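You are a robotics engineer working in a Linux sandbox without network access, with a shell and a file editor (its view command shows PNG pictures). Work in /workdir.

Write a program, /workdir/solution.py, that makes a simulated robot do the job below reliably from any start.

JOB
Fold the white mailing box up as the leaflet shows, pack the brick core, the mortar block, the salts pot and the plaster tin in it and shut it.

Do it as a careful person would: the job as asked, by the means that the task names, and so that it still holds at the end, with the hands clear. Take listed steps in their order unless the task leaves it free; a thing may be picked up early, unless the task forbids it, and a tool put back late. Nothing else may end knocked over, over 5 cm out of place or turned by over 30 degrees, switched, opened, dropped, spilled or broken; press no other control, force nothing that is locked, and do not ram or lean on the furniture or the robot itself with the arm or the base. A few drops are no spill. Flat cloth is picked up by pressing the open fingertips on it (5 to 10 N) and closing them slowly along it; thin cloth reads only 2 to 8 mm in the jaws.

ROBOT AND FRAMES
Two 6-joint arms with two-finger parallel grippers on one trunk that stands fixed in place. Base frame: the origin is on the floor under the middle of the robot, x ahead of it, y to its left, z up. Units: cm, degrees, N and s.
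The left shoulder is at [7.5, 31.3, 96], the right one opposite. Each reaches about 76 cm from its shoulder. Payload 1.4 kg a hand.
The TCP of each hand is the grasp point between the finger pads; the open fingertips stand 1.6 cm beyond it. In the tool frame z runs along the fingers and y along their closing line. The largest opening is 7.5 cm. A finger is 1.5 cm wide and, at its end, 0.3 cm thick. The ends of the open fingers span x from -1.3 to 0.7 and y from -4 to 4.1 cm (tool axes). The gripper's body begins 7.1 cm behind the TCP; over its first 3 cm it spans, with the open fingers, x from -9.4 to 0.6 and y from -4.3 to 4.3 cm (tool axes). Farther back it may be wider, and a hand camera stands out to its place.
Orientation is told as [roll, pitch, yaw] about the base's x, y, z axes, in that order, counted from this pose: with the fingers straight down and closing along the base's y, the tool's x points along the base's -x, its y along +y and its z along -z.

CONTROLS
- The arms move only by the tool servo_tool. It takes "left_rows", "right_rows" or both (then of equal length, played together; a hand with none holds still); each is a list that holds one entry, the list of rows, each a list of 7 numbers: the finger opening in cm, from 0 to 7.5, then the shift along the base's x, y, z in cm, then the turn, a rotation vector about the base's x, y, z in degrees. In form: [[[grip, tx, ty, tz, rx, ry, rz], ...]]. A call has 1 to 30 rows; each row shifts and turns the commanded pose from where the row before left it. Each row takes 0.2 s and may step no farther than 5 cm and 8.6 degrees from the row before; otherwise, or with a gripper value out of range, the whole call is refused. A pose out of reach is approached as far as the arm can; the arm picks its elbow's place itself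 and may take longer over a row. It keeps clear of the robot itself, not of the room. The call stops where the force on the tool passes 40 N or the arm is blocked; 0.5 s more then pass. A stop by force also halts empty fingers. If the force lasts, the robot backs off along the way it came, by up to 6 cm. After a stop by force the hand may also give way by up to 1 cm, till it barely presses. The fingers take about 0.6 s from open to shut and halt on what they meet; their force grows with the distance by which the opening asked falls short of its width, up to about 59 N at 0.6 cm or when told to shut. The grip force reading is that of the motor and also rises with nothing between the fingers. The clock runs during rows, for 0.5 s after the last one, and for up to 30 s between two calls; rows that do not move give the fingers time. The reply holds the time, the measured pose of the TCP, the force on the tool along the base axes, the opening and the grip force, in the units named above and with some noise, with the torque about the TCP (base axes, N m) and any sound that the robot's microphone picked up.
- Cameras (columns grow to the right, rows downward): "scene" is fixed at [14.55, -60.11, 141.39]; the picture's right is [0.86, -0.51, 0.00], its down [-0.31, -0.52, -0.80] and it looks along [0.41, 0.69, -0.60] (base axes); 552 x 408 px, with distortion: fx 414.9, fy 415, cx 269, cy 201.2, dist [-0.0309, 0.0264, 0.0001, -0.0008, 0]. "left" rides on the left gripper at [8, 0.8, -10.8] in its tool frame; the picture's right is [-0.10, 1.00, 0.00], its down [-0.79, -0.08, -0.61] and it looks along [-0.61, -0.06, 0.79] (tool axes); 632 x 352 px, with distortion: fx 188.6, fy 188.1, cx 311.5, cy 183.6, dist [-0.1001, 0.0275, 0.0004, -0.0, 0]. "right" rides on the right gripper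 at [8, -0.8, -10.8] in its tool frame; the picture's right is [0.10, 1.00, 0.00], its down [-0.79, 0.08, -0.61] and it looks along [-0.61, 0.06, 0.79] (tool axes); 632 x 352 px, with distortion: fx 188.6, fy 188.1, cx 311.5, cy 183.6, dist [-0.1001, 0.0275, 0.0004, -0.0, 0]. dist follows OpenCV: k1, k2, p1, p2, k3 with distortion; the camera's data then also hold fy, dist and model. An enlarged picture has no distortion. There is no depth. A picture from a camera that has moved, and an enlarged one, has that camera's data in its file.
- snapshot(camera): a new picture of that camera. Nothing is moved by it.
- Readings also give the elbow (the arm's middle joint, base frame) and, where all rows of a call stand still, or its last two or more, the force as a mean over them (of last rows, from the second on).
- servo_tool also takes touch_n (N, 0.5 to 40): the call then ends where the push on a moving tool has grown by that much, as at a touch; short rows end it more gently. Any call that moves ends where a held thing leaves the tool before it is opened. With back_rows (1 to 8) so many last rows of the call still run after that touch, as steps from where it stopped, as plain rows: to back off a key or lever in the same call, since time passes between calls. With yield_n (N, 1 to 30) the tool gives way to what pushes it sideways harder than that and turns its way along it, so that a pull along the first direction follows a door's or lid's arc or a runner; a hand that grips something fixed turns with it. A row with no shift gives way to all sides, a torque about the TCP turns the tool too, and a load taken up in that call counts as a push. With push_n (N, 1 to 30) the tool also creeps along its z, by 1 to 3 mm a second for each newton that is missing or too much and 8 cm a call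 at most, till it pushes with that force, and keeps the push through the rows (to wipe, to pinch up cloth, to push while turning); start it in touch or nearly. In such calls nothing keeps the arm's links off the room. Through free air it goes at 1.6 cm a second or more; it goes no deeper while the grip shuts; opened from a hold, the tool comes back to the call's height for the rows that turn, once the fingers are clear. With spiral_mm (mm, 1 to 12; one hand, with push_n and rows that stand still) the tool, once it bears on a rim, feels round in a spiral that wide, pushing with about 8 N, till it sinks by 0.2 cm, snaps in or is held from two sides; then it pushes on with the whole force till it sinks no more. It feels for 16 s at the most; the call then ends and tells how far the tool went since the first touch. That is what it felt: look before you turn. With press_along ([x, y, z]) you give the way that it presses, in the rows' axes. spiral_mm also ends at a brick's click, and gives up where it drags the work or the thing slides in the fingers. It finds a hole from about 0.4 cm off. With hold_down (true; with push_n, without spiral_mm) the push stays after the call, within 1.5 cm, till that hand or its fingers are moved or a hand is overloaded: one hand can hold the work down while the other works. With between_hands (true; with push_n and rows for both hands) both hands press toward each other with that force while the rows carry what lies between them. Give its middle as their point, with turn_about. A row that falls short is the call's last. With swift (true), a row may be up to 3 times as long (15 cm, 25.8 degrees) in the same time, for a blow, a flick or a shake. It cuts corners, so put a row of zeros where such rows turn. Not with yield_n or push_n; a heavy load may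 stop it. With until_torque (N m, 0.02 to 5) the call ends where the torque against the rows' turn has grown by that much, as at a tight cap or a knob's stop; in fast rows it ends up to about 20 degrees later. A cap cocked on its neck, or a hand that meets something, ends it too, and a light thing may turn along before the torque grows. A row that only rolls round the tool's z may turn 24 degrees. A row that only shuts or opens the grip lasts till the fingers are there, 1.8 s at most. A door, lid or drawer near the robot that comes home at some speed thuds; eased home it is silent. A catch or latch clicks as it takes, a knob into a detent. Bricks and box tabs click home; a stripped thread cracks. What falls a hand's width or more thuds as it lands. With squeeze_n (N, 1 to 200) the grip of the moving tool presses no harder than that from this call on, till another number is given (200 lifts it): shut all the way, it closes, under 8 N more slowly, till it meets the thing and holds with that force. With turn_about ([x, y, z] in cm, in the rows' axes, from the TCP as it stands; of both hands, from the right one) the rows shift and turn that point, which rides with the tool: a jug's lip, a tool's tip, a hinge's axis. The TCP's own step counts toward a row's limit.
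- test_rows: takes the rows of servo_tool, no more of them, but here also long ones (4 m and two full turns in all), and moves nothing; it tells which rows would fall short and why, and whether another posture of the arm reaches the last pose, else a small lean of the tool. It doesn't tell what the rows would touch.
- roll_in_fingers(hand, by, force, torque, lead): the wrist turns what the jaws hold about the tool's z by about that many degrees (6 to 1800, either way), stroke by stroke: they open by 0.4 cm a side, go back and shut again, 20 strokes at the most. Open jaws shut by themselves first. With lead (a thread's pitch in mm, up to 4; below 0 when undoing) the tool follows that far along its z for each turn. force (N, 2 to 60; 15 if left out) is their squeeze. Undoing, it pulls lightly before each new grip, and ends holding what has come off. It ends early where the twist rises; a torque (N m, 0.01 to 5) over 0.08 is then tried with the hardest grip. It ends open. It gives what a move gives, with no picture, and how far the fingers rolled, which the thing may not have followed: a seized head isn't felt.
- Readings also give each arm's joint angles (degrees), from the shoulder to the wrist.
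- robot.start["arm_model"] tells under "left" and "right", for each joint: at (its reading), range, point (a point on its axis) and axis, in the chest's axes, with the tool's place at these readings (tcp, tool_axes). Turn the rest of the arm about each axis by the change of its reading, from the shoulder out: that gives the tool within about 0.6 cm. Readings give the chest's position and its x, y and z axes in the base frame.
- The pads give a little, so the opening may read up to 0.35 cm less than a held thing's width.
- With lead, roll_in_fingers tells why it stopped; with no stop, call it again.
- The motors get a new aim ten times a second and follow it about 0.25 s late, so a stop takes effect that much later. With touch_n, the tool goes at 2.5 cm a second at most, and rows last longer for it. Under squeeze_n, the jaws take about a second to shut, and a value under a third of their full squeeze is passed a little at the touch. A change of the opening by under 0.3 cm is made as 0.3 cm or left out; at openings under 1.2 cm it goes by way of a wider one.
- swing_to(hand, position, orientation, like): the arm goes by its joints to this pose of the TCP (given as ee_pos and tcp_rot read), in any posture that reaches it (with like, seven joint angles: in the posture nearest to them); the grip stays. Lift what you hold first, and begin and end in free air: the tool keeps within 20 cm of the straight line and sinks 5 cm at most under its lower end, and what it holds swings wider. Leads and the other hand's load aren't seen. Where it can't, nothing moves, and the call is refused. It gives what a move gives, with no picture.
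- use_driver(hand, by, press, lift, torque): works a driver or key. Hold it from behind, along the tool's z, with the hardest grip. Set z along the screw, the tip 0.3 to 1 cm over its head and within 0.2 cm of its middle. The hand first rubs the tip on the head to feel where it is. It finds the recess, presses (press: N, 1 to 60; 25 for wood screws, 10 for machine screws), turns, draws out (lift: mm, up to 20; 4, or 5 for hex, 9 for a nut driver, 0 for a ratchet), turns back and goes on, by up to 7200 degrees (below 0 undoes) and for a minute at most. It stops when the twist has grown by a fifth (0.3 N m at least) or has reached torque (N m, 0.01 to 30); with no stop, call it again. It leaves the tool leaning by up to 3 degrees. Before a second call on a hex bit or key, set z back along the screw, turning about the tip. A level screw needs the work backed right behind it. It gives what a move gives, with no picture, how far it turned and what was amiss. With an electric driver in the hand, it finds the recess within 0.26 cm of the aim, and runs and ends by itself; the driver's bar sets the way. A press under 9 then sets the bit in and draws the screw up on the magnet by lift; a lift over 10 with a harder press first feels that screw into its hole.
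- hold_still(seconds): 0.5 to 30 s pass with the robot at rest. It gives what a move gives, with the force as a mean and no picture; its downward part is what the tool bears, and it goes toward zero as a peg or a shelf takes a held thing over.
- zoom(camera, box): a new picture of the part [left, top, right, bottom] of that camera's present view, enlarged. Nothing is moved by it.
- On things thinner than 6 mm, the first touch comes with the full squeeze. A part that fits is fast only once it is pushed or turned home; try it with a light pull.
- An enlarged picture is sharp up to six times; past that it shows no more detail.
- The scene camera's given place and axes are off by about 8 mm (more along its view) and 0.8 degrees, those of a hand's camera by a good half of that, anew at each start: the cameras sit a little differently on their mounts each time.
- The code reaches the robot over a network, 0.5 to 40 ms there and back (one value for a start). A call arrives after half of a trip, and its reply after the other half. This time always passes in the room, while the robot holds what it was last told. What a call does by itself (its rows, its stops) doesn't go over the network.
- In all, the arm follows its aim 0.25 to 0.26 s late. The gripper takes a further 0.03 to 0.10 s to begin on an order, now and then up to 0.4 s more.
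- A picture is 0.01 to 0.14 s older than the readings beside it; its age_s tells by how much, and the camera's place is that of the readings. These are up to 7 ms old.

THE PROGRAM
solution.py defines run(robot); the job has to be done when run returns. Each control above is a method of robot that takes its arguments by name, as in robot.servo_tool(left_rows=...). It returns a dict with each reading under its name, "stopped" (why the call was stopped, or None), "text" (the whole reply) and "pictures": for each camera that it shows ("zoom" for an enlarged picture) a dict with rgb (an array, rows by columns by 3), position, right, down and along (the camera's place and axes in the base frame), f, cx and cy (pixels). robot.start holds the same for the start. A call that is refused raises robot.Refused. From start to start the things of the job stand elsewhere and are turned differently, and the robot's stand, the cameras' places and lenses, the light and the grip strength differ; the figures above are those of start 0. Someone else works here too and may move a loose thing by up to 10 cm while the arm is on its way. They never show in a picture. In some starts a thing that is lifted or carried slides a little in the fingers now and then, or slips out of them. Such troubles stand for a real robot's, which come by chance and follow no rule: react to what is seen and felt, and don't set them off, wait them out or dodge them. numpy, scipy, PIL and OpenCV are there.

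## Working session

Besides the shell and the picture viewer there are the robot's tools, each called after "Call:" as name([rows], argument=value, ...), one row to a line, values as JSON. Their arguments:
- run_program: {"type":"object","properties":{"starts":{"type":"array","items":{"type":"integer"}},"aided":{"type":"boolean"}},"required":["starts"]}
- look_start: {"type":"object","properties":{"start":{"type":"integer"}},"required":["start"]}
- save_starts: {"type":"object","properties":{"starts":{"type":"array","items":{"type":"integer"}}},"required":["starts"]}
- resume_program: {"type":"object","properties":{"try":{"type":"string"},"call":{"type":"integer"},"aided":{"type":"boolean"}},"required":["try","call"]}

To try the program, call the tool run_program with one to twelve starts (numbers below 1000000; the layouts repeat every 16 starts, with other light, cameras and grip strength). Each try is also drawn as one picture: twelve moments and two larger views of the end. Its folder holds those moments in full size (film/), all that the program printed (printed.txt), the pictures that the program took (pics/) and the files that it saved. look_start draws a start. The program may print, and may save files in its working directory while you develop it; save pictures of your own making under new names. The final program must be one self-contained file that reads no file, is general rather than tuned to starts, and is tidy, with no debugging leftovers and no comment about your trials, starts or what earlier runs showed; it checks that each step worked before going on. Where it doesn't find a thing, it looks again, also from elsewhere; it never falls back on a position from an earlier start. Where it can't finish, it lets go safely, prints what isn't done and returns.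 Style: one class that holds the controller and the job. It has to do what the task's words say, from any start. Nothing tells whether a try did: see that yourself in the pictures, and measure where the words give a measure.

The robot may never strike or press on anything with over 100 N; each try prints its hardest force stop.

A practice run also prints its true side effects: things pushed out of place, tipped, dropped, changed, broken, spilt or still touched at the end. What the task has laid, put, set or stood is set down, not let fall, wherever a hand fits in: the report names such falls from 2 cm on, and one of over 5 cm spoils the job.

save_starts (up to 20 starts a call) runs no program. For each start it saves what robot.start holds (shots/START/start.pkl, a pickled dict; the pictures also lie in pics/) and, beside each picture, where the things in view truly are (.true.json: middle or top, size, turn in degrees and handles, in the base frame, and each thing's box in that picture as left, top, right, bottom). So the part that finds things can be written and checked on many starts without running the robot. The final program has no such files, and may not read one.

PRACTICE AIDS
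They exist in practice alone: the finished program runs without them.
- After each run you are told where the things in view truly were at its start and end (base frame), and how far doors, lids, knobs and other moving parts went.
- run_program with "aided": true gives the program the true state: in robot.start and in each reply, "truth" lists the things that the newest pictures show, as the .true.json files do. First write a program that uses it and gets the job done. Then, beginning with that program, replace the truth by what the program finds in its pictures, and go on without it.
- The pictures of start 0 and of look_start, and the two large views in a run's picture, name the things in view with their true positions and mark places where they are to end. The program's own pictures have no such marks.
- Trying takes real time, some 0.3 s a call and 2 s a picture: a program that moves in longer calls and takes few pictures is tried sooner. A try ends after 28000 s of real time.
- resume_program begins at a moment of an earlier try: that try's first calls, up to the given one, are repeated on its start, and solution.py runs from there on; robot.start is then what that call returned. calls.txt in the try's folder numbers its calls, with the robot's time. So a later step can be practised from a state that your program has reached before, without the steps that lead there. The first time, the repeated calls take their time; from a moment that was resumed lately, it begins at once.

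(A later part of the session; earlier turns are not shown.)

```bash
cd /workdir && awk '/^== 19 /,/^== 21 /' runs/075_start138/log.txt | cut -c1-260 | head -150
```

```text
== 19 shut lid call 660 t=1239 cpu=295
 c660 plan 3.6 l{place:-0.67 slant:7.9 flip:0.36 lean:39} r{place:0.63 aim:57 slant:-19 flip:-0.82}
   . c666 r | flap=65
   . c671 r z1.9 0.0 0.1 -0.3 F 0.1 -0.2 0.5 | 
   . c674 l z5.0 0.1 0.0 -0.0 F 0.1 -0.3 -0.1 | 
   . c675 l z5.2 0.2 -0.2 0.1 F -0.2 0.0 1.0 | 
   . c676 l z9.8 -0.1 -0.2 0.1 F -0.1 -0.3 -0.2 | 
   . c677 l z13.3 -0.1 0.1 0.1 F 0.3 -1.3 -0.8 | lid=4
   . c678 l z14.5 -0.1 0.4 -0.5 F -0.2 -0.7 0.4 | lid=6
   . c679 l z15.0 -0.0 -0.0 -0.2 F 0.2 -1.0 1.3 | 
   . c680 l z16.6 0.2 -0.3 0.7 F 0.1 -1.0 0.5 | 
   . c681 l z15.6 -0.1 0.1 -0.1 F 0.3 -1.3 -1.1 | 
   . c682 l z13.5 -0.1 0.5 -0.5 F 0.0 -1.6 -0.9 | back=90 lid=10 at=53.4,-6.9,19/0
   . c683 l z14.6 0.4 -0.2 0.5 F -0.1 -2.0 -0.1 | lid=13
   . c684 l z14.3 0.2 -0.2 0.3 F -0.5 -1.3 -0.9 | 
   . c685 l z10.6 -0.5 1.2 -1.2 F -0.0 -3.4 -1.9 | be-=90 lid=18 at=53.4,-7.1,20/0
   . c686 l z12.1 -0.2 -0.3 0.0 F 0.4 -2.3 1.0 | lid=24 at=53.4,-7.2,20/3
   . c687 l z10.8 0.1 -0.3 0.9 F -0.1 -1.5 0.1 | lid=34 at=53.5,-7.3,19/0
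   . c688 l z10.5 0.1 -0.4 0.8 F 0.3 -2.1 -3.6 | lid=36
   . c689 l z9.2 0.0 0.1 -0.3 F -0.3 -0.8 -3.5 | lid=40
   . c690 l z7.9 -0.1 0.4 -0.6 F -0.6 0.2 -1.4 | lid=58
   . c691 l z7.9 -0.1 0.4 -0.7 F -0.1 -1.0 -0.5 | 
   . c692 l z8.8 0.1 -0.0 0.1 F 0.2 -1.9 -0.6 | lid=54
   . c693 l z6.8 -0.3 -0.3 0.2 F 0.3 -0.5 -1.9 g 6.18 | be+=90 at=53.5,-7.3,20/0
   . c694 r z11.7 0.1 -0.5 -0.6 F 1.0 0.8 0.1 | flap=60
   . c699 l z6.9 -0.3 -0.3 0.3 F 0.5 -1.1 -2.5 g 6.18 | flap=77
   . c699 r z10.7 0.1 -0.6 -0.4 F 0.6 1.0 -0.1 | 
   . c700 l z6.9 -0.2 -0.2 0.3 F 0.6 -0.8 -3.4 g 6.18 | 
   . c700 r z10.9 0.1 -0.6 -0.3 F -0.0 1.4 1.6 | 
   . c701 l z6.9 -0.2 -0.2 0.4 F 0.9 -1.8 -5.0 g 6.18 | lid=52 flap=86
   . c701 r z10.5 0.1 -0.4 -0.2 F 0.2 3.2 1.8 | 
   . c702 l z7.1 -0.2 -0.1 0.5 F 1.3 -3.3 -6.6 g 6.18 | lid=49 flap=105 at=53.5,-7.4,20/0
   . c702 r z10.4 0.1 0.4 -0.1 F 0.1 3.5 2.9 | 
   . c703 l z7.1 -0.2 -0.1 0.6 F 1.4 -3.3 -7.7 g 6.18 | 
   . c703 r z10.4 0.1 0.5 -0.1 F 0.0 2.8 2.4 | 
   . c704 l z7.0 -0.2 -0.2 0.6 F 1.4 -3.1 -8.7 g 6.21 | 
   . c704 r z10.4 0.1 0.5 -0.1 F -0.3 2.1 2.5 | 
   . c705 l z6.9 -0.2 -0.2 0.6 F 1.4 -3.4 -9.8 g 6.21 | flap=112
   . c705 r z9.9 0.1 0.2 -0.0 F -0.1 2.8 1.5 | 
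   . c706 l z6.8 -0.1 -0.3 0.6 F 1.3 -3.0 -10.4 g 6.21 | lid=52
   . c706 r z9.7 0.0 0.2 -0.2 F -0.6 2.5 1.8 | 
   . c707 l z6.7 -0.1 -0.3 0.6 F 1.3 -2.9 -11.3 g 6.21 | 
   . c707 r z9.7 0.0 0.2 -0.2 F -0.6 2.4 2.1 | 
   . c708 l z6.3 -0.1 -0.3 1.0 F 1.8 -4.6 -15.7 g 6.56 | lid=55
   . c708 r z8.7 0.0 0.1 -0.2 F -0.5 2.4 3.3 | 
   . c709 l z6.2 -0.1 -0.3 1.1 F 1.7 -4.5 -17.4 g 6.56 | 
   . c709 r z8.6 0.0 0.1 -0.2 F -0.5 2.3 3.6 | 
   . c710 l z6.0 -0.1 -0.4 0.9 F 1.4 -3.6 -16.6 g 6.56 | lid=58
   . c710 r z8.2 0.0 0.0 -0.6 F -0.7 2.4 3.9 | 
   . c711 l z5.8 -0.1 -0.4 1.2 F 1.4 -3.6 -17.1 g 6.56 | lid=61
   . c711 r z7.4 0.0 0.3 0.3 F 0.2 2.5 3.9 | 
   . c712 l z5.7 -0.1 -0.5 1.1 F 1.2 -2.6 -16.2 g 6.56 | lid=63
   . c712 r z6.9 0.1 0.2 -0.1 F -0.3 2.2 2.8 | 
   . c713 l z5.7 -0.1 -0.5 1.1 F 1.1 -2.4 -15.3 g 6.56 | 
   . c713 r z6.7 0.1 0.2 -0.3 F -0.3 2.1 2.9 | 
   . c714 l z5.6 -0.1 -0.5 1.1 F 1.2 -2.5 -16.3 g 6.56 | lid=66 flap=97
   . c714 r z6.6 0.1 -0.5 -0.6 F -0.3 1.7 3.2 | 
   . c715 l z5.6 -0.1 -0.5 1.1 F 1.1 -2.5 -16.3 g 6.56 | 
   . c715 r z6.7 0.1 -0.5 -0.6 F -0.1 2.3 4.5 | 
   . c716 l z5.6 -0.1 -0.5 1.1 F 1.1 -2.5 -16.4 g 6.56 | 
   . c716 r z6.7 0.0 -0.5 -0.6 F -0.1 2.8 5.5 | 
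   . c717 l z5.0 -0.1 -0.2 0.9 F 0.9 -1.7 -15.3 g 6.56 | back=86 lid=79 flap=5 at=53.6,-7.4,20/0
   . c717 r z9.8 0.1 -1.3 1.2 F 1.2 3.6 3.0 | 
   . c718 l z3.8 -0.1 -0.1 -0.3 F 0.2 0.6 -12.2 g 6.56 | back=88 lid=92 flap=-23 at=53.5,-7.2,21/0
   . c718 r z9.5 0.2 0.7 1.2 F 0.7 1.4 -1.2 | 
   . c719 l z3.7 -0.0 -0.1 -0.2 F 0.2 0.5 -13.4 g 6.56 | flap=-19
   . c719 r z7.2 -0.7 0.2 -0.9 F 0.7 0.5 -1.1 | 
   . c720 l z3.8 -0.1 -0.1 0.2 F 0.4 1.0 -14.6 g 6.56 | 
   . c720 r z8.8 0.3 0.4 0.6 F 0.5 0.1 -0.6 | 
   . c721 l z3.8 -0.1 -0.1 0.2 F 0.5 0.5 -14.2 g 6.56 | 
   . c721 r z7.9 0.0 0.1 -0.2 F 0.7 0.0 -1.1 | 
   . c723 l | lid=87 flap=2
   . c724 r | back=86 lid=79 flap=4
 c727 seen 75-26 all 449-44 lid=66 flap=86 w+=95 WRONG flap=86/4 WRONG lid=66/79 
== 20 shut lid AGAIN2 call 727 t=1325 cpu=306
 c727 plan 1.2 l{place:-1.3 slant:6.2 flip:0.81 lean:55} r{place:0.11 aim:57 slant:-21 flip:-0.55}
 c732 POOR FIT 199-168
   . c733 r | back=52 lid=55
   . c738 r z1.9 0.1 0.0 -0.3 F 0.6 -0.1 0.4 | 
   . c739 l z9.4 0.5 0.5 1.8 F 0.7 -6.0 -6.0 | back=57 lid=62 at=54.5,-8.0,19/0
   . c744 l z9.4 0.6 0.8 1.7 F 0.8 -7.8 -7.4 | back=60 be-=94 lid=60 at=55.0,-8.7,19/0
   . c745 l z9.4 0.6 0.7 1.8 F 0.8 -8.3 -8.8 | at=55.0,-8.8,19/0
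   . c746 l z9.2 0.7 0.5 2.0 F 0.1 -8.9 -13.2 | 
   . c747 l z9.1 0.7 0.4 2.1 F -0.7 -8.7 -16.8 | be-=96
   . c748 l z15.4 -0.2 0.1 -0.3 F 0.2 -0.0 0.0 | lid=56 at=54.8,-8.3,19/0
 c748 setback the card didn't move as it should
 c751 POOR FIT 237-172
 c751 seen 2-28 all 237-172 lid=79 flap=126 w+=95 WRONG flap=126/4 WRONG lid=79/56 
 c756 seen 88-7 all 480-42 lid=55 flap=81 w+=95 WRONG flap=81/4 
== 21 shut lid AGAIN3 call 756 t=1365 cpu=321
```

```bash
cd /workdir && wc -l src/*.py && cat src/e_job.py
```

```text
   425 src/a_head.py
   425 src/b_ctrl.py
   384 src/c_see.py
   394 src/d_ways.py
   526 src/e_job.py
   131 src/z_dev.py
  2285 total
    # ------------------------------------------------------------ carrying them out

    def note(self, *a):
        pass

    def park(self, hand):
        """Take the arm aside, and farther if it is the one that stands in front of the scene camera."""
        side = np.sign(MOUNT[hand][1])
        R = turn(UP, side * (75 if side * self.robot.start["pictures"]["scene"]["position"][1] > 0 else 22))
        place = MOUNT[hand] + R @ (23, 0, 4)
        if length(place - self.now[hand].p) > 0.5:
            self.travel(hand, Way(place, R @ DOWN, self.now[hand].gap))

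    def let_go(self):
        for hand in HANDS:
            ways, self.retreat[hand] = self.retreat[hand], []
            if ways:
                with suppress(Setback):
                    self.follow({hand: ways})

    def approach(self, hand, ways):
        """Go to the first of these ways, with the other hand clear of all of them."""
        other = OTHER[hand]
        idle = [self.now[other]._replace(box=way.box, touch=()) for way in ways]
        if not self.retreat[other] and (self.judge(other, idle, 1)[0] > 1.5 or self.crowding(
                self.judge(hand, ways, 1)[1], self.present_balls(other)).max() > 0.5):
            self.park(other)
        self.travel(hand, ways[0])

    @staticmethod
    def ways(plan, hand):
        return plan.roles[hand][0](plan.settings[hand])[0]

    def best_plan(self, works, help=None, may_slide=False):
        plans = [self.choose({hand: work, **({OTHER[hand]: help} if help else {})}, may_slide)
                 for work in works for hand in HANDS]
        plans.sort(key=lambda plan: plan.cost)
        if plans[0].cost > 6 and not may_slide:
            plans = [self.choose(plan.roles, like=plan, count=800) for plan in plans[:2] if plan.cost < 60] or plans
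        return min(plans, key=lambda plan: plan.cost)

    def demand_room(self, works, help, cost):
        """Put a step off if it is awkward at this cost only because samples lie where the card has to go."""
        if cost < 7.5:
            return
        places, self.places = self.places, {}
        plan = self.best_plan(works, help, True)
        self.places = places
        self.note("free", plan)
        if plan.cost < min(cost - 3, 10):
            x, y, angle = plan.slide.values()
            self.in_the_way = [name for name, depth in zip(places, self.shove(vec(x, y, 0), angle)) if depth > 0.7]
        if self.in_the_way:
            raise Setback("a sample is in the way")

    def arrange(self, works, help=None, may_slide=True):
        """Plan a step. Where it is awkward, first slide the box to a better place."""
        plan = self.best_plan(works, help)
        self.note("plan", plan)
        if may_slide and plan.cost > 4.5:
            elsewhere = self.best_plan(works, help, True)
            self.note("else", elsewhere)
            if self.angle("back") < 15:
                self.demand_room(works, help, min(plan.cost, elsewhere.cost))
            if elsewhere.cost < plan.cost - 1.5:
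                self.slide(*elsewhere.slide.values())
                plan = self.choose(elsewhere.roles, like=elsewhere)
                self.note("then", plan)
        if plan.cost > 15:
            raise Setback("the hands can't get there")
        self.tried.append({(hand, name): value for hand, each in plan.settings.items() for name, value in each.items()})
        return plan

    def press(self, holder, ways):
        """Hold the box down till let_go, as hard as the force reading allows."""
        force = ways[-1].force
        self.follow({holder: ways[1:-1] + [ways[-1]._replace(force=0.6 * force)]})
        if self.miss(holder)[2] > 1.3 or length(self.miss(holder)) > 2.2:
            self.withdraw(holder)
            raise Setback("the holding hand has landed on something else")
        spare = FIRM - self.wrist_force(holder)
        self.follow({holder: [ways[-1]._replace(force=force * min(1, 0.6 + spare / length(force)))]})
        self.retreat[holder] = [ways[1]._replace(step=0.2 if ways[1].gap > 5 else 1), ways[0]]
        self.doubt(0.2, 0.5)

    def team_up(self, works, hold=None, may_slide=True):
        """Have one hand hold the box, if need be, and the other wait over its work. Gives that hand and its ways."""
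        plan = self.arrange(works, hold, may_slide)
        hand = next(iter(plan.roles))
        if hold:
            holder = OTHER[hand]
            self.approach(holder, self.ways(plan, holder))
            self.look((holder,))
            self.press(holder, self.ways(plan, holder))
        self.approach(hand, self.ways(plan, hand))
        self.look()
        return hand, self.ways(plan, hand)

    def touch_on(self, hand, ways):
        """All ways begin with a hover, a place close by the work and the first touch."""
        self.follow({hand: ways[1:2]})
        self.settle(hand)
        self.follow({hand: ways[2:3]})

    def leave(self, hand, ways, dwell=0):
        """A crease that is held for a while springs back less."""
        if dwell:
            self.call("hold_still", seconds=dwell)
        self.follow({hand: ways})
        self.let_go()

    def play(self, hand, ways, *stops, dwell=0):
        """Follow the ways in a few goes."""
        self.touch_on(hand, ways)
        for a, b in zip((3,) + stops, stops + (-2,)):
            self.follow({hand: ways[a:b]})
        self.leave(hand, ways[-2:], dwell)

    def pry(self, hand, ways):
        """Press a fingertip against an edge till it pushes just as meant, then lift without a pause."""
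        self.touch_on(hand, ways)
        self.follow({hand: ways[3:4]})
        extra = NONE
        for _ in range(3):
            self.follow({hand: [self.bearable(hand, ways[4]._replace(force=ways[4].force + extra))]})
            wrong = (self.felt(hand) - ways[4].force) * (1, 1, 0)
            if length(wrong) < 0.6:
                break
            extra = np.clip(extra - wrong, -2.5, 2.5)
        self.follow({hand: [way._replace(force=way.force + extra) for way in ways[5:-2]]})
        self.leave(hand, ways[-2:], 8)

    def bend(self, hand, ways, dwell=0):
        """Follow the ways as hard as it takes."""
        self.touch_on(hand, ways)
        self.push_on({hand: ways[3:-2]})
        self.leave(hand, ways[-2:], dwell)

    def twist(self, hand, ways, peak, dwell):
        """Follow the ways of a pinch, with a pause at one of them."""
        self.touch_on(hand, ways)
        self.held[hand] = "card"
        for way in ways[3:peak + 1]:
            self.follow({hand: [way]})
        if dwell:
            self.call("hold_still", seconds=dwell)
        if ways[peak + 1:-2]:
            self.follow({hand: ways[peak + 1:-2]})
        self.held[hand] = None
        self.leave(hand, ways[-2:])

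    def push_on(self, paths):
        """Play the ways one by one, pushing harder where the fingertips fall behind."""
        extra = {hand: NONE for hand in paths}
        stages = [dict(zip(paths, ways)) for ways in zip(*paths.values())]
        while stages:
            stage = stages.pop(0)
            for _ in range(3):
                self.follow({hand: [self.bearable(hand, way._replace(force=way.force + extra[hand]))]
                             for hand, way in stage.items()})
                worst = 0
                for hand, way in stage.items():
                    short = -self.miss(hand)
                    if dot(short, unit(way.force)) < -0.9 and len(paths) == 1:
                        # The card has given way with a jerk: go on from where that has brought the fingers.
                        tip = way.p + TIP * way.R[:, 2] - short
                        apart = [length(later[hand].p + TIP * later[hand].R[:, 2] - tip) for later in stages]
                        stages = stages[np.argmin(apart):] if stages else []
                        extra[hand] = NONE
                        continue
                    short -= way.loose * np.clip(dot(short, way.loose), -0.3, 0.8)
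                    more = 0.85 * extra[hand] + np.clip(short, -1.5, 1.5) * (1.0, 1.0, 3.0)
                    extra[hand] = more * min(1, 1 / (length(more / (5, 5, 16)) + 1e-9))
                    worst = max(worst, length(short * (1, 1, 1.5)))
                if worst < (0.8 if stages else 0.45):
                    break
            if worst > 2.7 or max(self.wrist_force(hand) for hand in paths) > FIRM:
                for hand in paths:
                    self.withdraw(hand)
                raise Setback("the card didn't move as it should")

    def withdraw(self, hand):
        """Stop pushing and draw the fingers back."""
        p, R = self.true_pose(hand)
        gap = self.gap(hand)
        gap = OPEN if gap > 0.5 else 2.5 if gap > 0.15 else 0.0
        self.follow({hand: [Way(p, R, gap, step=1), Way(p + 7 * unit(UP - R[:, 2]), R, gap, step=1.5)]})

    # ------------------------------------------------------------ the steps

    def views(self):
        """Pictures of the table, one by one: the scene camera's, and then from the hands held over its parts."""
        yield self.photograph("scene")
        for x, y in ((40, 8), (40, 35), (58, 35)):
            for hand in HANDS:
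                with suppress(Setback):
                    self.view(hand, vec(x, y * np.sign(MOUNT[hand][1]), TABLE), (18, 26))
                    yield self.photograph(hand)

    def view(self, hand, target, heights):
        self.approach(hand, self.ways(self.choose({hand: self.viewing(hand, target, heights)}, count=120), hand))

    def peer(self, panels, attempt):
        """Hold a hand's camera over some panels and take the other arm out of the way."""
        middle = edges_of(self.box)[panels[EDGE_OWNER]].mean(0)
        hand = HANDS[(attempt + int(middle[1] > 0)) % 2]
        with suppress(Setback):
            self.park(OTHER[hand])
            self.view(hand, middle, (10, 18))

    def calibrate(self, hand):
        """Look at the flat card from varied postures."""
        ways, wrists = [], []
        for _ in range(6):
            family = self.viewing(hand, self.on_card("base", 0, 4), (8, 16), wrists)
            ways += self.ways(self.choose({hand: family}, count=120), hand)
            wrists.append(arm_joints(hand, *ways[-1][:2])[3:])
        for i in np.argsort([wrist[2] for wrist in wrists]):
            with suppress(Setback):
                self.approach(hand, [ways[i]._replace(gap=0.0)])
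                self.look((hand,))

    def find_samples(self, names):
        """Look till these samples are found. Gives those that weren't."""
        for picture in self.views():
            names = [name for name in names if not self.find_sample(picture, name)]
            if not names:
                break
        return names

    def stand_clear(self):
        for hand in HANDS:
            with suppress(Setback):
                self.park(hand)

    def survey(self):
        self.stand_clear()
        for what, find in (("card", self.find_card), ("leaflet", self.find_leaflet)):
            if not any(find(picture) for picture in self.views()):
                raise Unfinished("the %s can't be found" % what)
        for hand in HANDS:
            self.calibrate(hand)
            self.stand_clear()
        self.find_samples(SIZES)

    def doubled(self):
        """Whether the inner wall is down."""
        return self.angle("front") > 75 and self.angle("top") + self.angle("inner") >= 150

    def flat(self):
        """Whether no wall stands that the box can be taken by."""
        return max(map(self.angle, EARS)) <= 55

    def handles(self, stages):
        """The ways in which the box can be taken through these states."""
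        if self.doubled():
            return [self.handling(stages)]
        return [self.towing(side, stages) for side in EARS if self.angle(side) > 55] or [self.dragging(stages)]

    def slide(self, x, y, angle):
        """Shift and turn the box on the table."""
        goal = self.box[POSE] + (x, y, angle)

        def stages():
            boxes = np.tile(self.box, (5, 1))
            boxes[:, POSE] = np.linspace(self.box[POSE], goal, 5)
            return list(boxes)

        self.twist(*self.team_up(self.handles(stages), may_slide=False), 6, 0)
        self.box[POSE] = goal
        self.doubt(1.5 + self.flat(), 4)
        self.check()

    def raise_side(self, side):
        s = PANELS[side].outward[0]
        us = sorted((s, -5.5 * s))
        if self.angle(side) < 13:
            harder = 0.6 * ((self.tries["raise_side", side] - 1) % 4)
            with self.folding(**{side: 25}):
                hold = self.pressing(us, (-3.5, 3.5), 25, ((2.5 + harder) * s, 0))
                self.pry(*self.team_up([self.prying(side, 9.3 + harder)], hold))
        if self.angle(side) >= 13:
            with self.folding(**{side: 91}, **{ear: -33 for ear in EARS[side]}):
                work = self.pushing(side, (-5, 5), 153 if self.angle(side) < 70 else 157, 18, 2.0, 1.3)
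                self.bend(*self.team_up([work], self.pressing(us, (-3.5, 3.5), 24)), dwell=12)

    def fold_ear(self, ear):
        with self.folding(**{ear: 88, PANELS[ear].parent: 88}):
            self.twist(*self.team_up([self.swinging(ear, 149)], self.pressing((-6, 6), (-17, 23), 12)), 10, 12)

    def square_side(self, side):
        with self.folding(**{side: 88}):
            self.play(*self.team_up([self.pushing(side, (-5, 5), 95, 18)], self.pressing((-6, 6), (-5, 5), 15)))

    def raise_front(self, front):
        if self.angle(front) < 12:
            with self.folding(front=29):
                self.twist(*self.team_up([self.bowing(side) for side in EARS]), 10, 10)
        if self.angle(front) >= 9:
            with self.folding(front=52, top=self.angle("top") + 2, inner=self.angle("inner") + 1):
                work = self.pushing(front, (-2, 2), 100, 26, 4.5, 4.5)
                self.bend(*self.team_up([work], self.pressing((-3, 3), (0, 4), 19)), dwell=10)

    def seat(self, hand, astride, rocked, clear):
        """Till the tabs click, pinch the double wall and rock, which shears the inner wall down into its slots."""
        for _ in range(3):
            if self.clicks >= 2:
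                break
            self.follow({hand: [self.now[hand]._replace(gap=astride.gap, force=NONE, step=1), astride]})
            self.follow({hand: [astride._replace(gap=0)]})
            self.let_go()
            if self.crowding(self.judge(hand, [rocked], 1)[1], self.present_balls(OTHER[hand])).max() > 0.5:
                self.park(OTHER[hand])
            self.follow({hand: [rocked._replace(p=astride.p, R=astride.R), rocked]})
            self.note("rock", self.gap(hand), self.reading[hand + "_grip_force"])
        gap = clear.gap if self.clicks >= 2 else OPEN
        self.leave(hand, [self.now[hand]._replace(gap=gap, force=NONE, step=1), clear._replace(gap=gap)])

    def roll(self, hand, ways):
        """Roll the inner wall over and pinch it shut."""
        self.touch_on(hand, ways)
        self.push_on({hand: ways[3:-1]})
        for _ in range(4):
            self.follow({hand: [ways[-1]._replace(gap=1.9), ways[-1]._replace(gap=0)]})
            self.call("hold_still", seconds=1)
            self.note("gap", self.gap(hand), self.reading[hand + "_grip_force"])
            if self.gap(hand) < 0.95:
                return
        self.withdraw(hand)
        raise Setback("the inner wall doesn't close")

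    def roll_front(self, _):
        sides = {side: self.angle(side) for side in EARS}
        sprung = [dict(sides, front=55, top=top, inner=inner) for top, inner in ((33, 4), (35, 72), (54, 33))]
        with self.folding(*sprung, inner=105, top=75, front=90, **sides):
            if self.doubled():
                hand, ways = self.team_up([self.seating()])
                self.touch_on(hand, ways)
            else:
                hand, ways = self.team_up([self.rolling()], self.pressing((-3, 3), (2, 5), 16))
                self.roll(hand, ways[:-3])
            self.seat(hand, *ways[-3:])

    def raise_back(self, back):
        with self.folding(back=31):
            self.twist(*self.team_up([self.handling(lambda: self.tipped(back, 75), -2 * UP)]), 10, 10)

    def fold_wing(self, wing):
        with self.folding(**{wing: 92, "back": self.angle("back"), "flap": self.angle("flap") - 3}):
            works = [self.winging(wing, raised) for raised in (4, 24)]
            self.twist(*self.team_up(works, self.pressing((-6, 6), (-4.5, -1), 15)), 8, 12)

    def fold_flap(self, flap):
        with self.folding(flap=67, back=self.angle("back")):
            self.twist(*self.team_up([self.flapping(raised) for raised in (-11, 1)], self.clamping()), 8, 10)

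    def pick_up(self, name, spots, may_slide=True):
        """Go over a sample till it is seen where it was thought to be, and take it to put on one of these spots."""
        for _ in range(4):
            plan = self.arrange([self.carrying(name, spot) for spot in spots], may_slide=may_slide)
            hand = next(iter(plan.roles))
            self.approach(hand, self.ways(plan, hand))
            planned = self.places.pop(name)
            if not any(self.find_sample(self.photograph(camera), name, planned, (12, 12))
                       for camera in (hand, OTHER[hand], "scene")):
                raise Setback("the %s isn't there" % name)
            if length(self.places[name] - planned) < 2:
                break
        else:
            raise Setback("the %s keeps moving" % name)
        middle = self.ways(plan, hand)[6].p
        spot = min(spots, key=lambda spot: length(self.on_card("base", *spot) - middle))
        self.load = self.choose({hand: self.carrying(name, spot)}, like=plan)
        ways = self.ways(self.load, hand)
        self.travel(hand, ways[0])
        self.settle(hand, 0.25)
        self.follow({hand: ways[1:2]})
        del self.places[name]
        if self.miss(hand)[2] < 1.3:
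            self.settle(hand, 0.25)
            self.follow({hand: ways[2:3]}, squeeze_n=GENTLE)
        if abs(self.gap(hand) - SIZES[name][0]) > 1:
            self.follow({hand: ways[1::-1]}, squeeze_n=FULL)
            raise Setback("the %s isn't in the fingers as it should be" % name)
        self.held[hand] = name
        self.follow({hand: ways[3:4]})

    def on_floor(self, point):
        """A point's u and v on the floor of the box."""
        return ((point - self.box[:3]) @ turn(UP, self.box[5]))[..., :2]

    def set_down(self, name):
        """Set the held sample down on its spot. Gives where that is."""
        hand = next(iter(self.load.roles))
        self.travel(hand, self.ways(self.load, hand)[4])
        self.doubt(0.5, 2)
        self.look()
        ways = self.ways(self.load, hand)
        self.follow({hand: [way._replace(gap=0) for way in ways[4:7]]})
        still_held, self.held[hand] = self.holds(hand), None
        self.follow({hand: [ways[6]._replace(force=NONE, step=1)]}, squeeze_n=FULL)
        self.follow({hand: ways[7:]})
        if not still_held:
            raise Setback("the %s has slipped out" % name)
        return ways[6].p - 0.9 * UP

    def place_of(self, name):
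        if name not in self.places and self.find_samples([name]):
            raise Setback("the %s can't be found" % name)
        return self.places[name]

    def clear_away(self, name):
        """Move a sample aside, to where the card can't reach it."""
        if name not in self.held.values():
            spots = self.home + grid((-11, -5, 1), 43 * np.sign(self.place_of(name)[1] - self.home[1]), 0)
            spots = [spot for spot in spots if all(length(spot - place) > 7 for place in self.places.values())] or spots
            self.pick_up(name, self.on_floor(np.array(spots)), False)
        self.places[name] = self.set_down(name)
        self.in_the_way.remove(name)

    def pack(self, name):
        if name not in self.held.values():
            if (np.abs(self.on_floor(self.place_of(name)) - (0, 1)) < (6.6, 3.3)).all():
                self.packed[name] = self.on_floor(self.places.pop(name))
                return
            free = [spot for spot in SPOTS if all(length(spot - other) > 3 for other in self.packed.values())]
            self.pick_up(name, free)
        self.packed[name] = self.on_floor(self.set_down(name))
        self.check()

    def close_lid(self, plan):
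        hand, other = plan.roles
        self.approach(other, self.ways(plan, other))
        self.travel(hand, self.ways(plan, hand)[0])
        self.look()
        ways = {each: self.ways(plan, each) for each in HANDS}
        for each in (other, hand):
            self.touch_on(each, ways[each])
        self.push_on({hand: ways[hand][3:12]})
        self.follow({hand: ways[hand][12:15]})
        self.follow({other: ways[other][12:14]})
        self.settle(other)
        self.push_on({each: ways[each][14:-2] for each in HANDS})
        self.leave(hand, ways[hand][-2:], 8)
        self.leave(other, ways[other][-2:])

    def shut(self, _):
        with self.folding(lid=93, back=88, flap=86):
            self.close_lid(self.arrange([self.closing()], self.tucking()))

    # ------------------------------------------------------------ the job

    def steps_left(self):
        """The steps of the leaflet that are still to be done or have come undone, each with what it is done to."""
        def add_folds(step, names, good, enough):
            """A fold that was good when its turn came, or has been tried twice, only needs to be good enough."""
            its_turn = not steps
            for name in names:
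                if its_turn and (self.angle(name) >= good or self.tries[step, name] >= 2):
                    self.passed.add((step, name))
                if self.angle(name) < (enough if (step, name) in self.passed else good):
                    steps.append((step, name))

        if self.angle("back") + self.angle("lid") > 170:
            return []
        steps = [("clear_away", name) for name in self.in_the_way]
        if not self.doubled():
            sides = sorted(EARS, key=lambda side: abs(self.hinge(side)[0][0] - 37))
            add_folds("raise_side", [side for side in sides if max(map(self.angle, EARS[side])) < 45], 87, 70)
            add_folds("fold_ear", EARS["side+"] + EARS["side-"], 78, 68)
            add_folds("square_side", [side for side in sides if self.tries["square_side", side] < 5], 86, 80)
            add_folds("raise_front", ["front"], 40, 30)
        if self.clicks < 2 and not (self.doubled() and self.tries["roll_front", "inner"] > 6):
            steps += [("roll_front", "inner")]
        add_folds("raise_back", ["back"], 22, 15)
        add_folds("fold_wing", ["wing+", "wing-"], 91, 84)
        add_folds("fold_flap", ["flap"], 56, 48)
        return steps + [("pack", name) for name in SIZES if name not in self.packed] + [("shut", "lid")]

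    def attempt(self, step, name):
        """Try a step in a way that hasn't been tried before."""
        self.tries[step, name] += 1
        if self.tries[step, name] > 15:
            raise Unfinished("fifteen tries at a step have failed (the last: %s)" % self.trouble)
        self.trouble = "the card didn't stay as it was put"
        self.note("try", step, name)
        if self.tries[step, name] == 1:
            self.margins.clear()
        self.tried = self.plans.setdefault((step, name), [])
        self.shunned = list(self.tried)
        try:
            getattr(self, step)(name)
        except Setback as setback:
            self.note("setback", setback)
            self.trouble = str(setback)
            self.let_go()
            self.check()

    def give_up(self):
        """Put back a sample that is still in the fingers, and take the hands away."""
        self.let_go()
        for hand in HANDS:
            if self.held[hand] in SIZES:
                ways = self.ways(self.load, hand)
                with suppress(Setback):
                    self.travel(hand, ways[3])
                    self.follow({hand: [ways[2]._replace(step=1)] + ways[1::-1]})
                self.held[hand] = None

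    def do_job(self):
        try:
            self.survey()
            while self.steps_left():
                self.attempt(*self.steps_left()[0])
                if not self.steps_left():
                    self.stand_clear()
                    self.check({"lid": 93, "back": 88})
        except (Unfinished, self.robot.Refused) as reason:
            left = ", ".join("%s (%s)" % (step.replace("_", " "), name) for step, name in self.steps_left())
            print("Stopped, since %s. Not done: %s." % (reason, left))
            self.give_up()
        self.stand_clear()


def run(robot):
    BoxPacker(robot).do_job()
```

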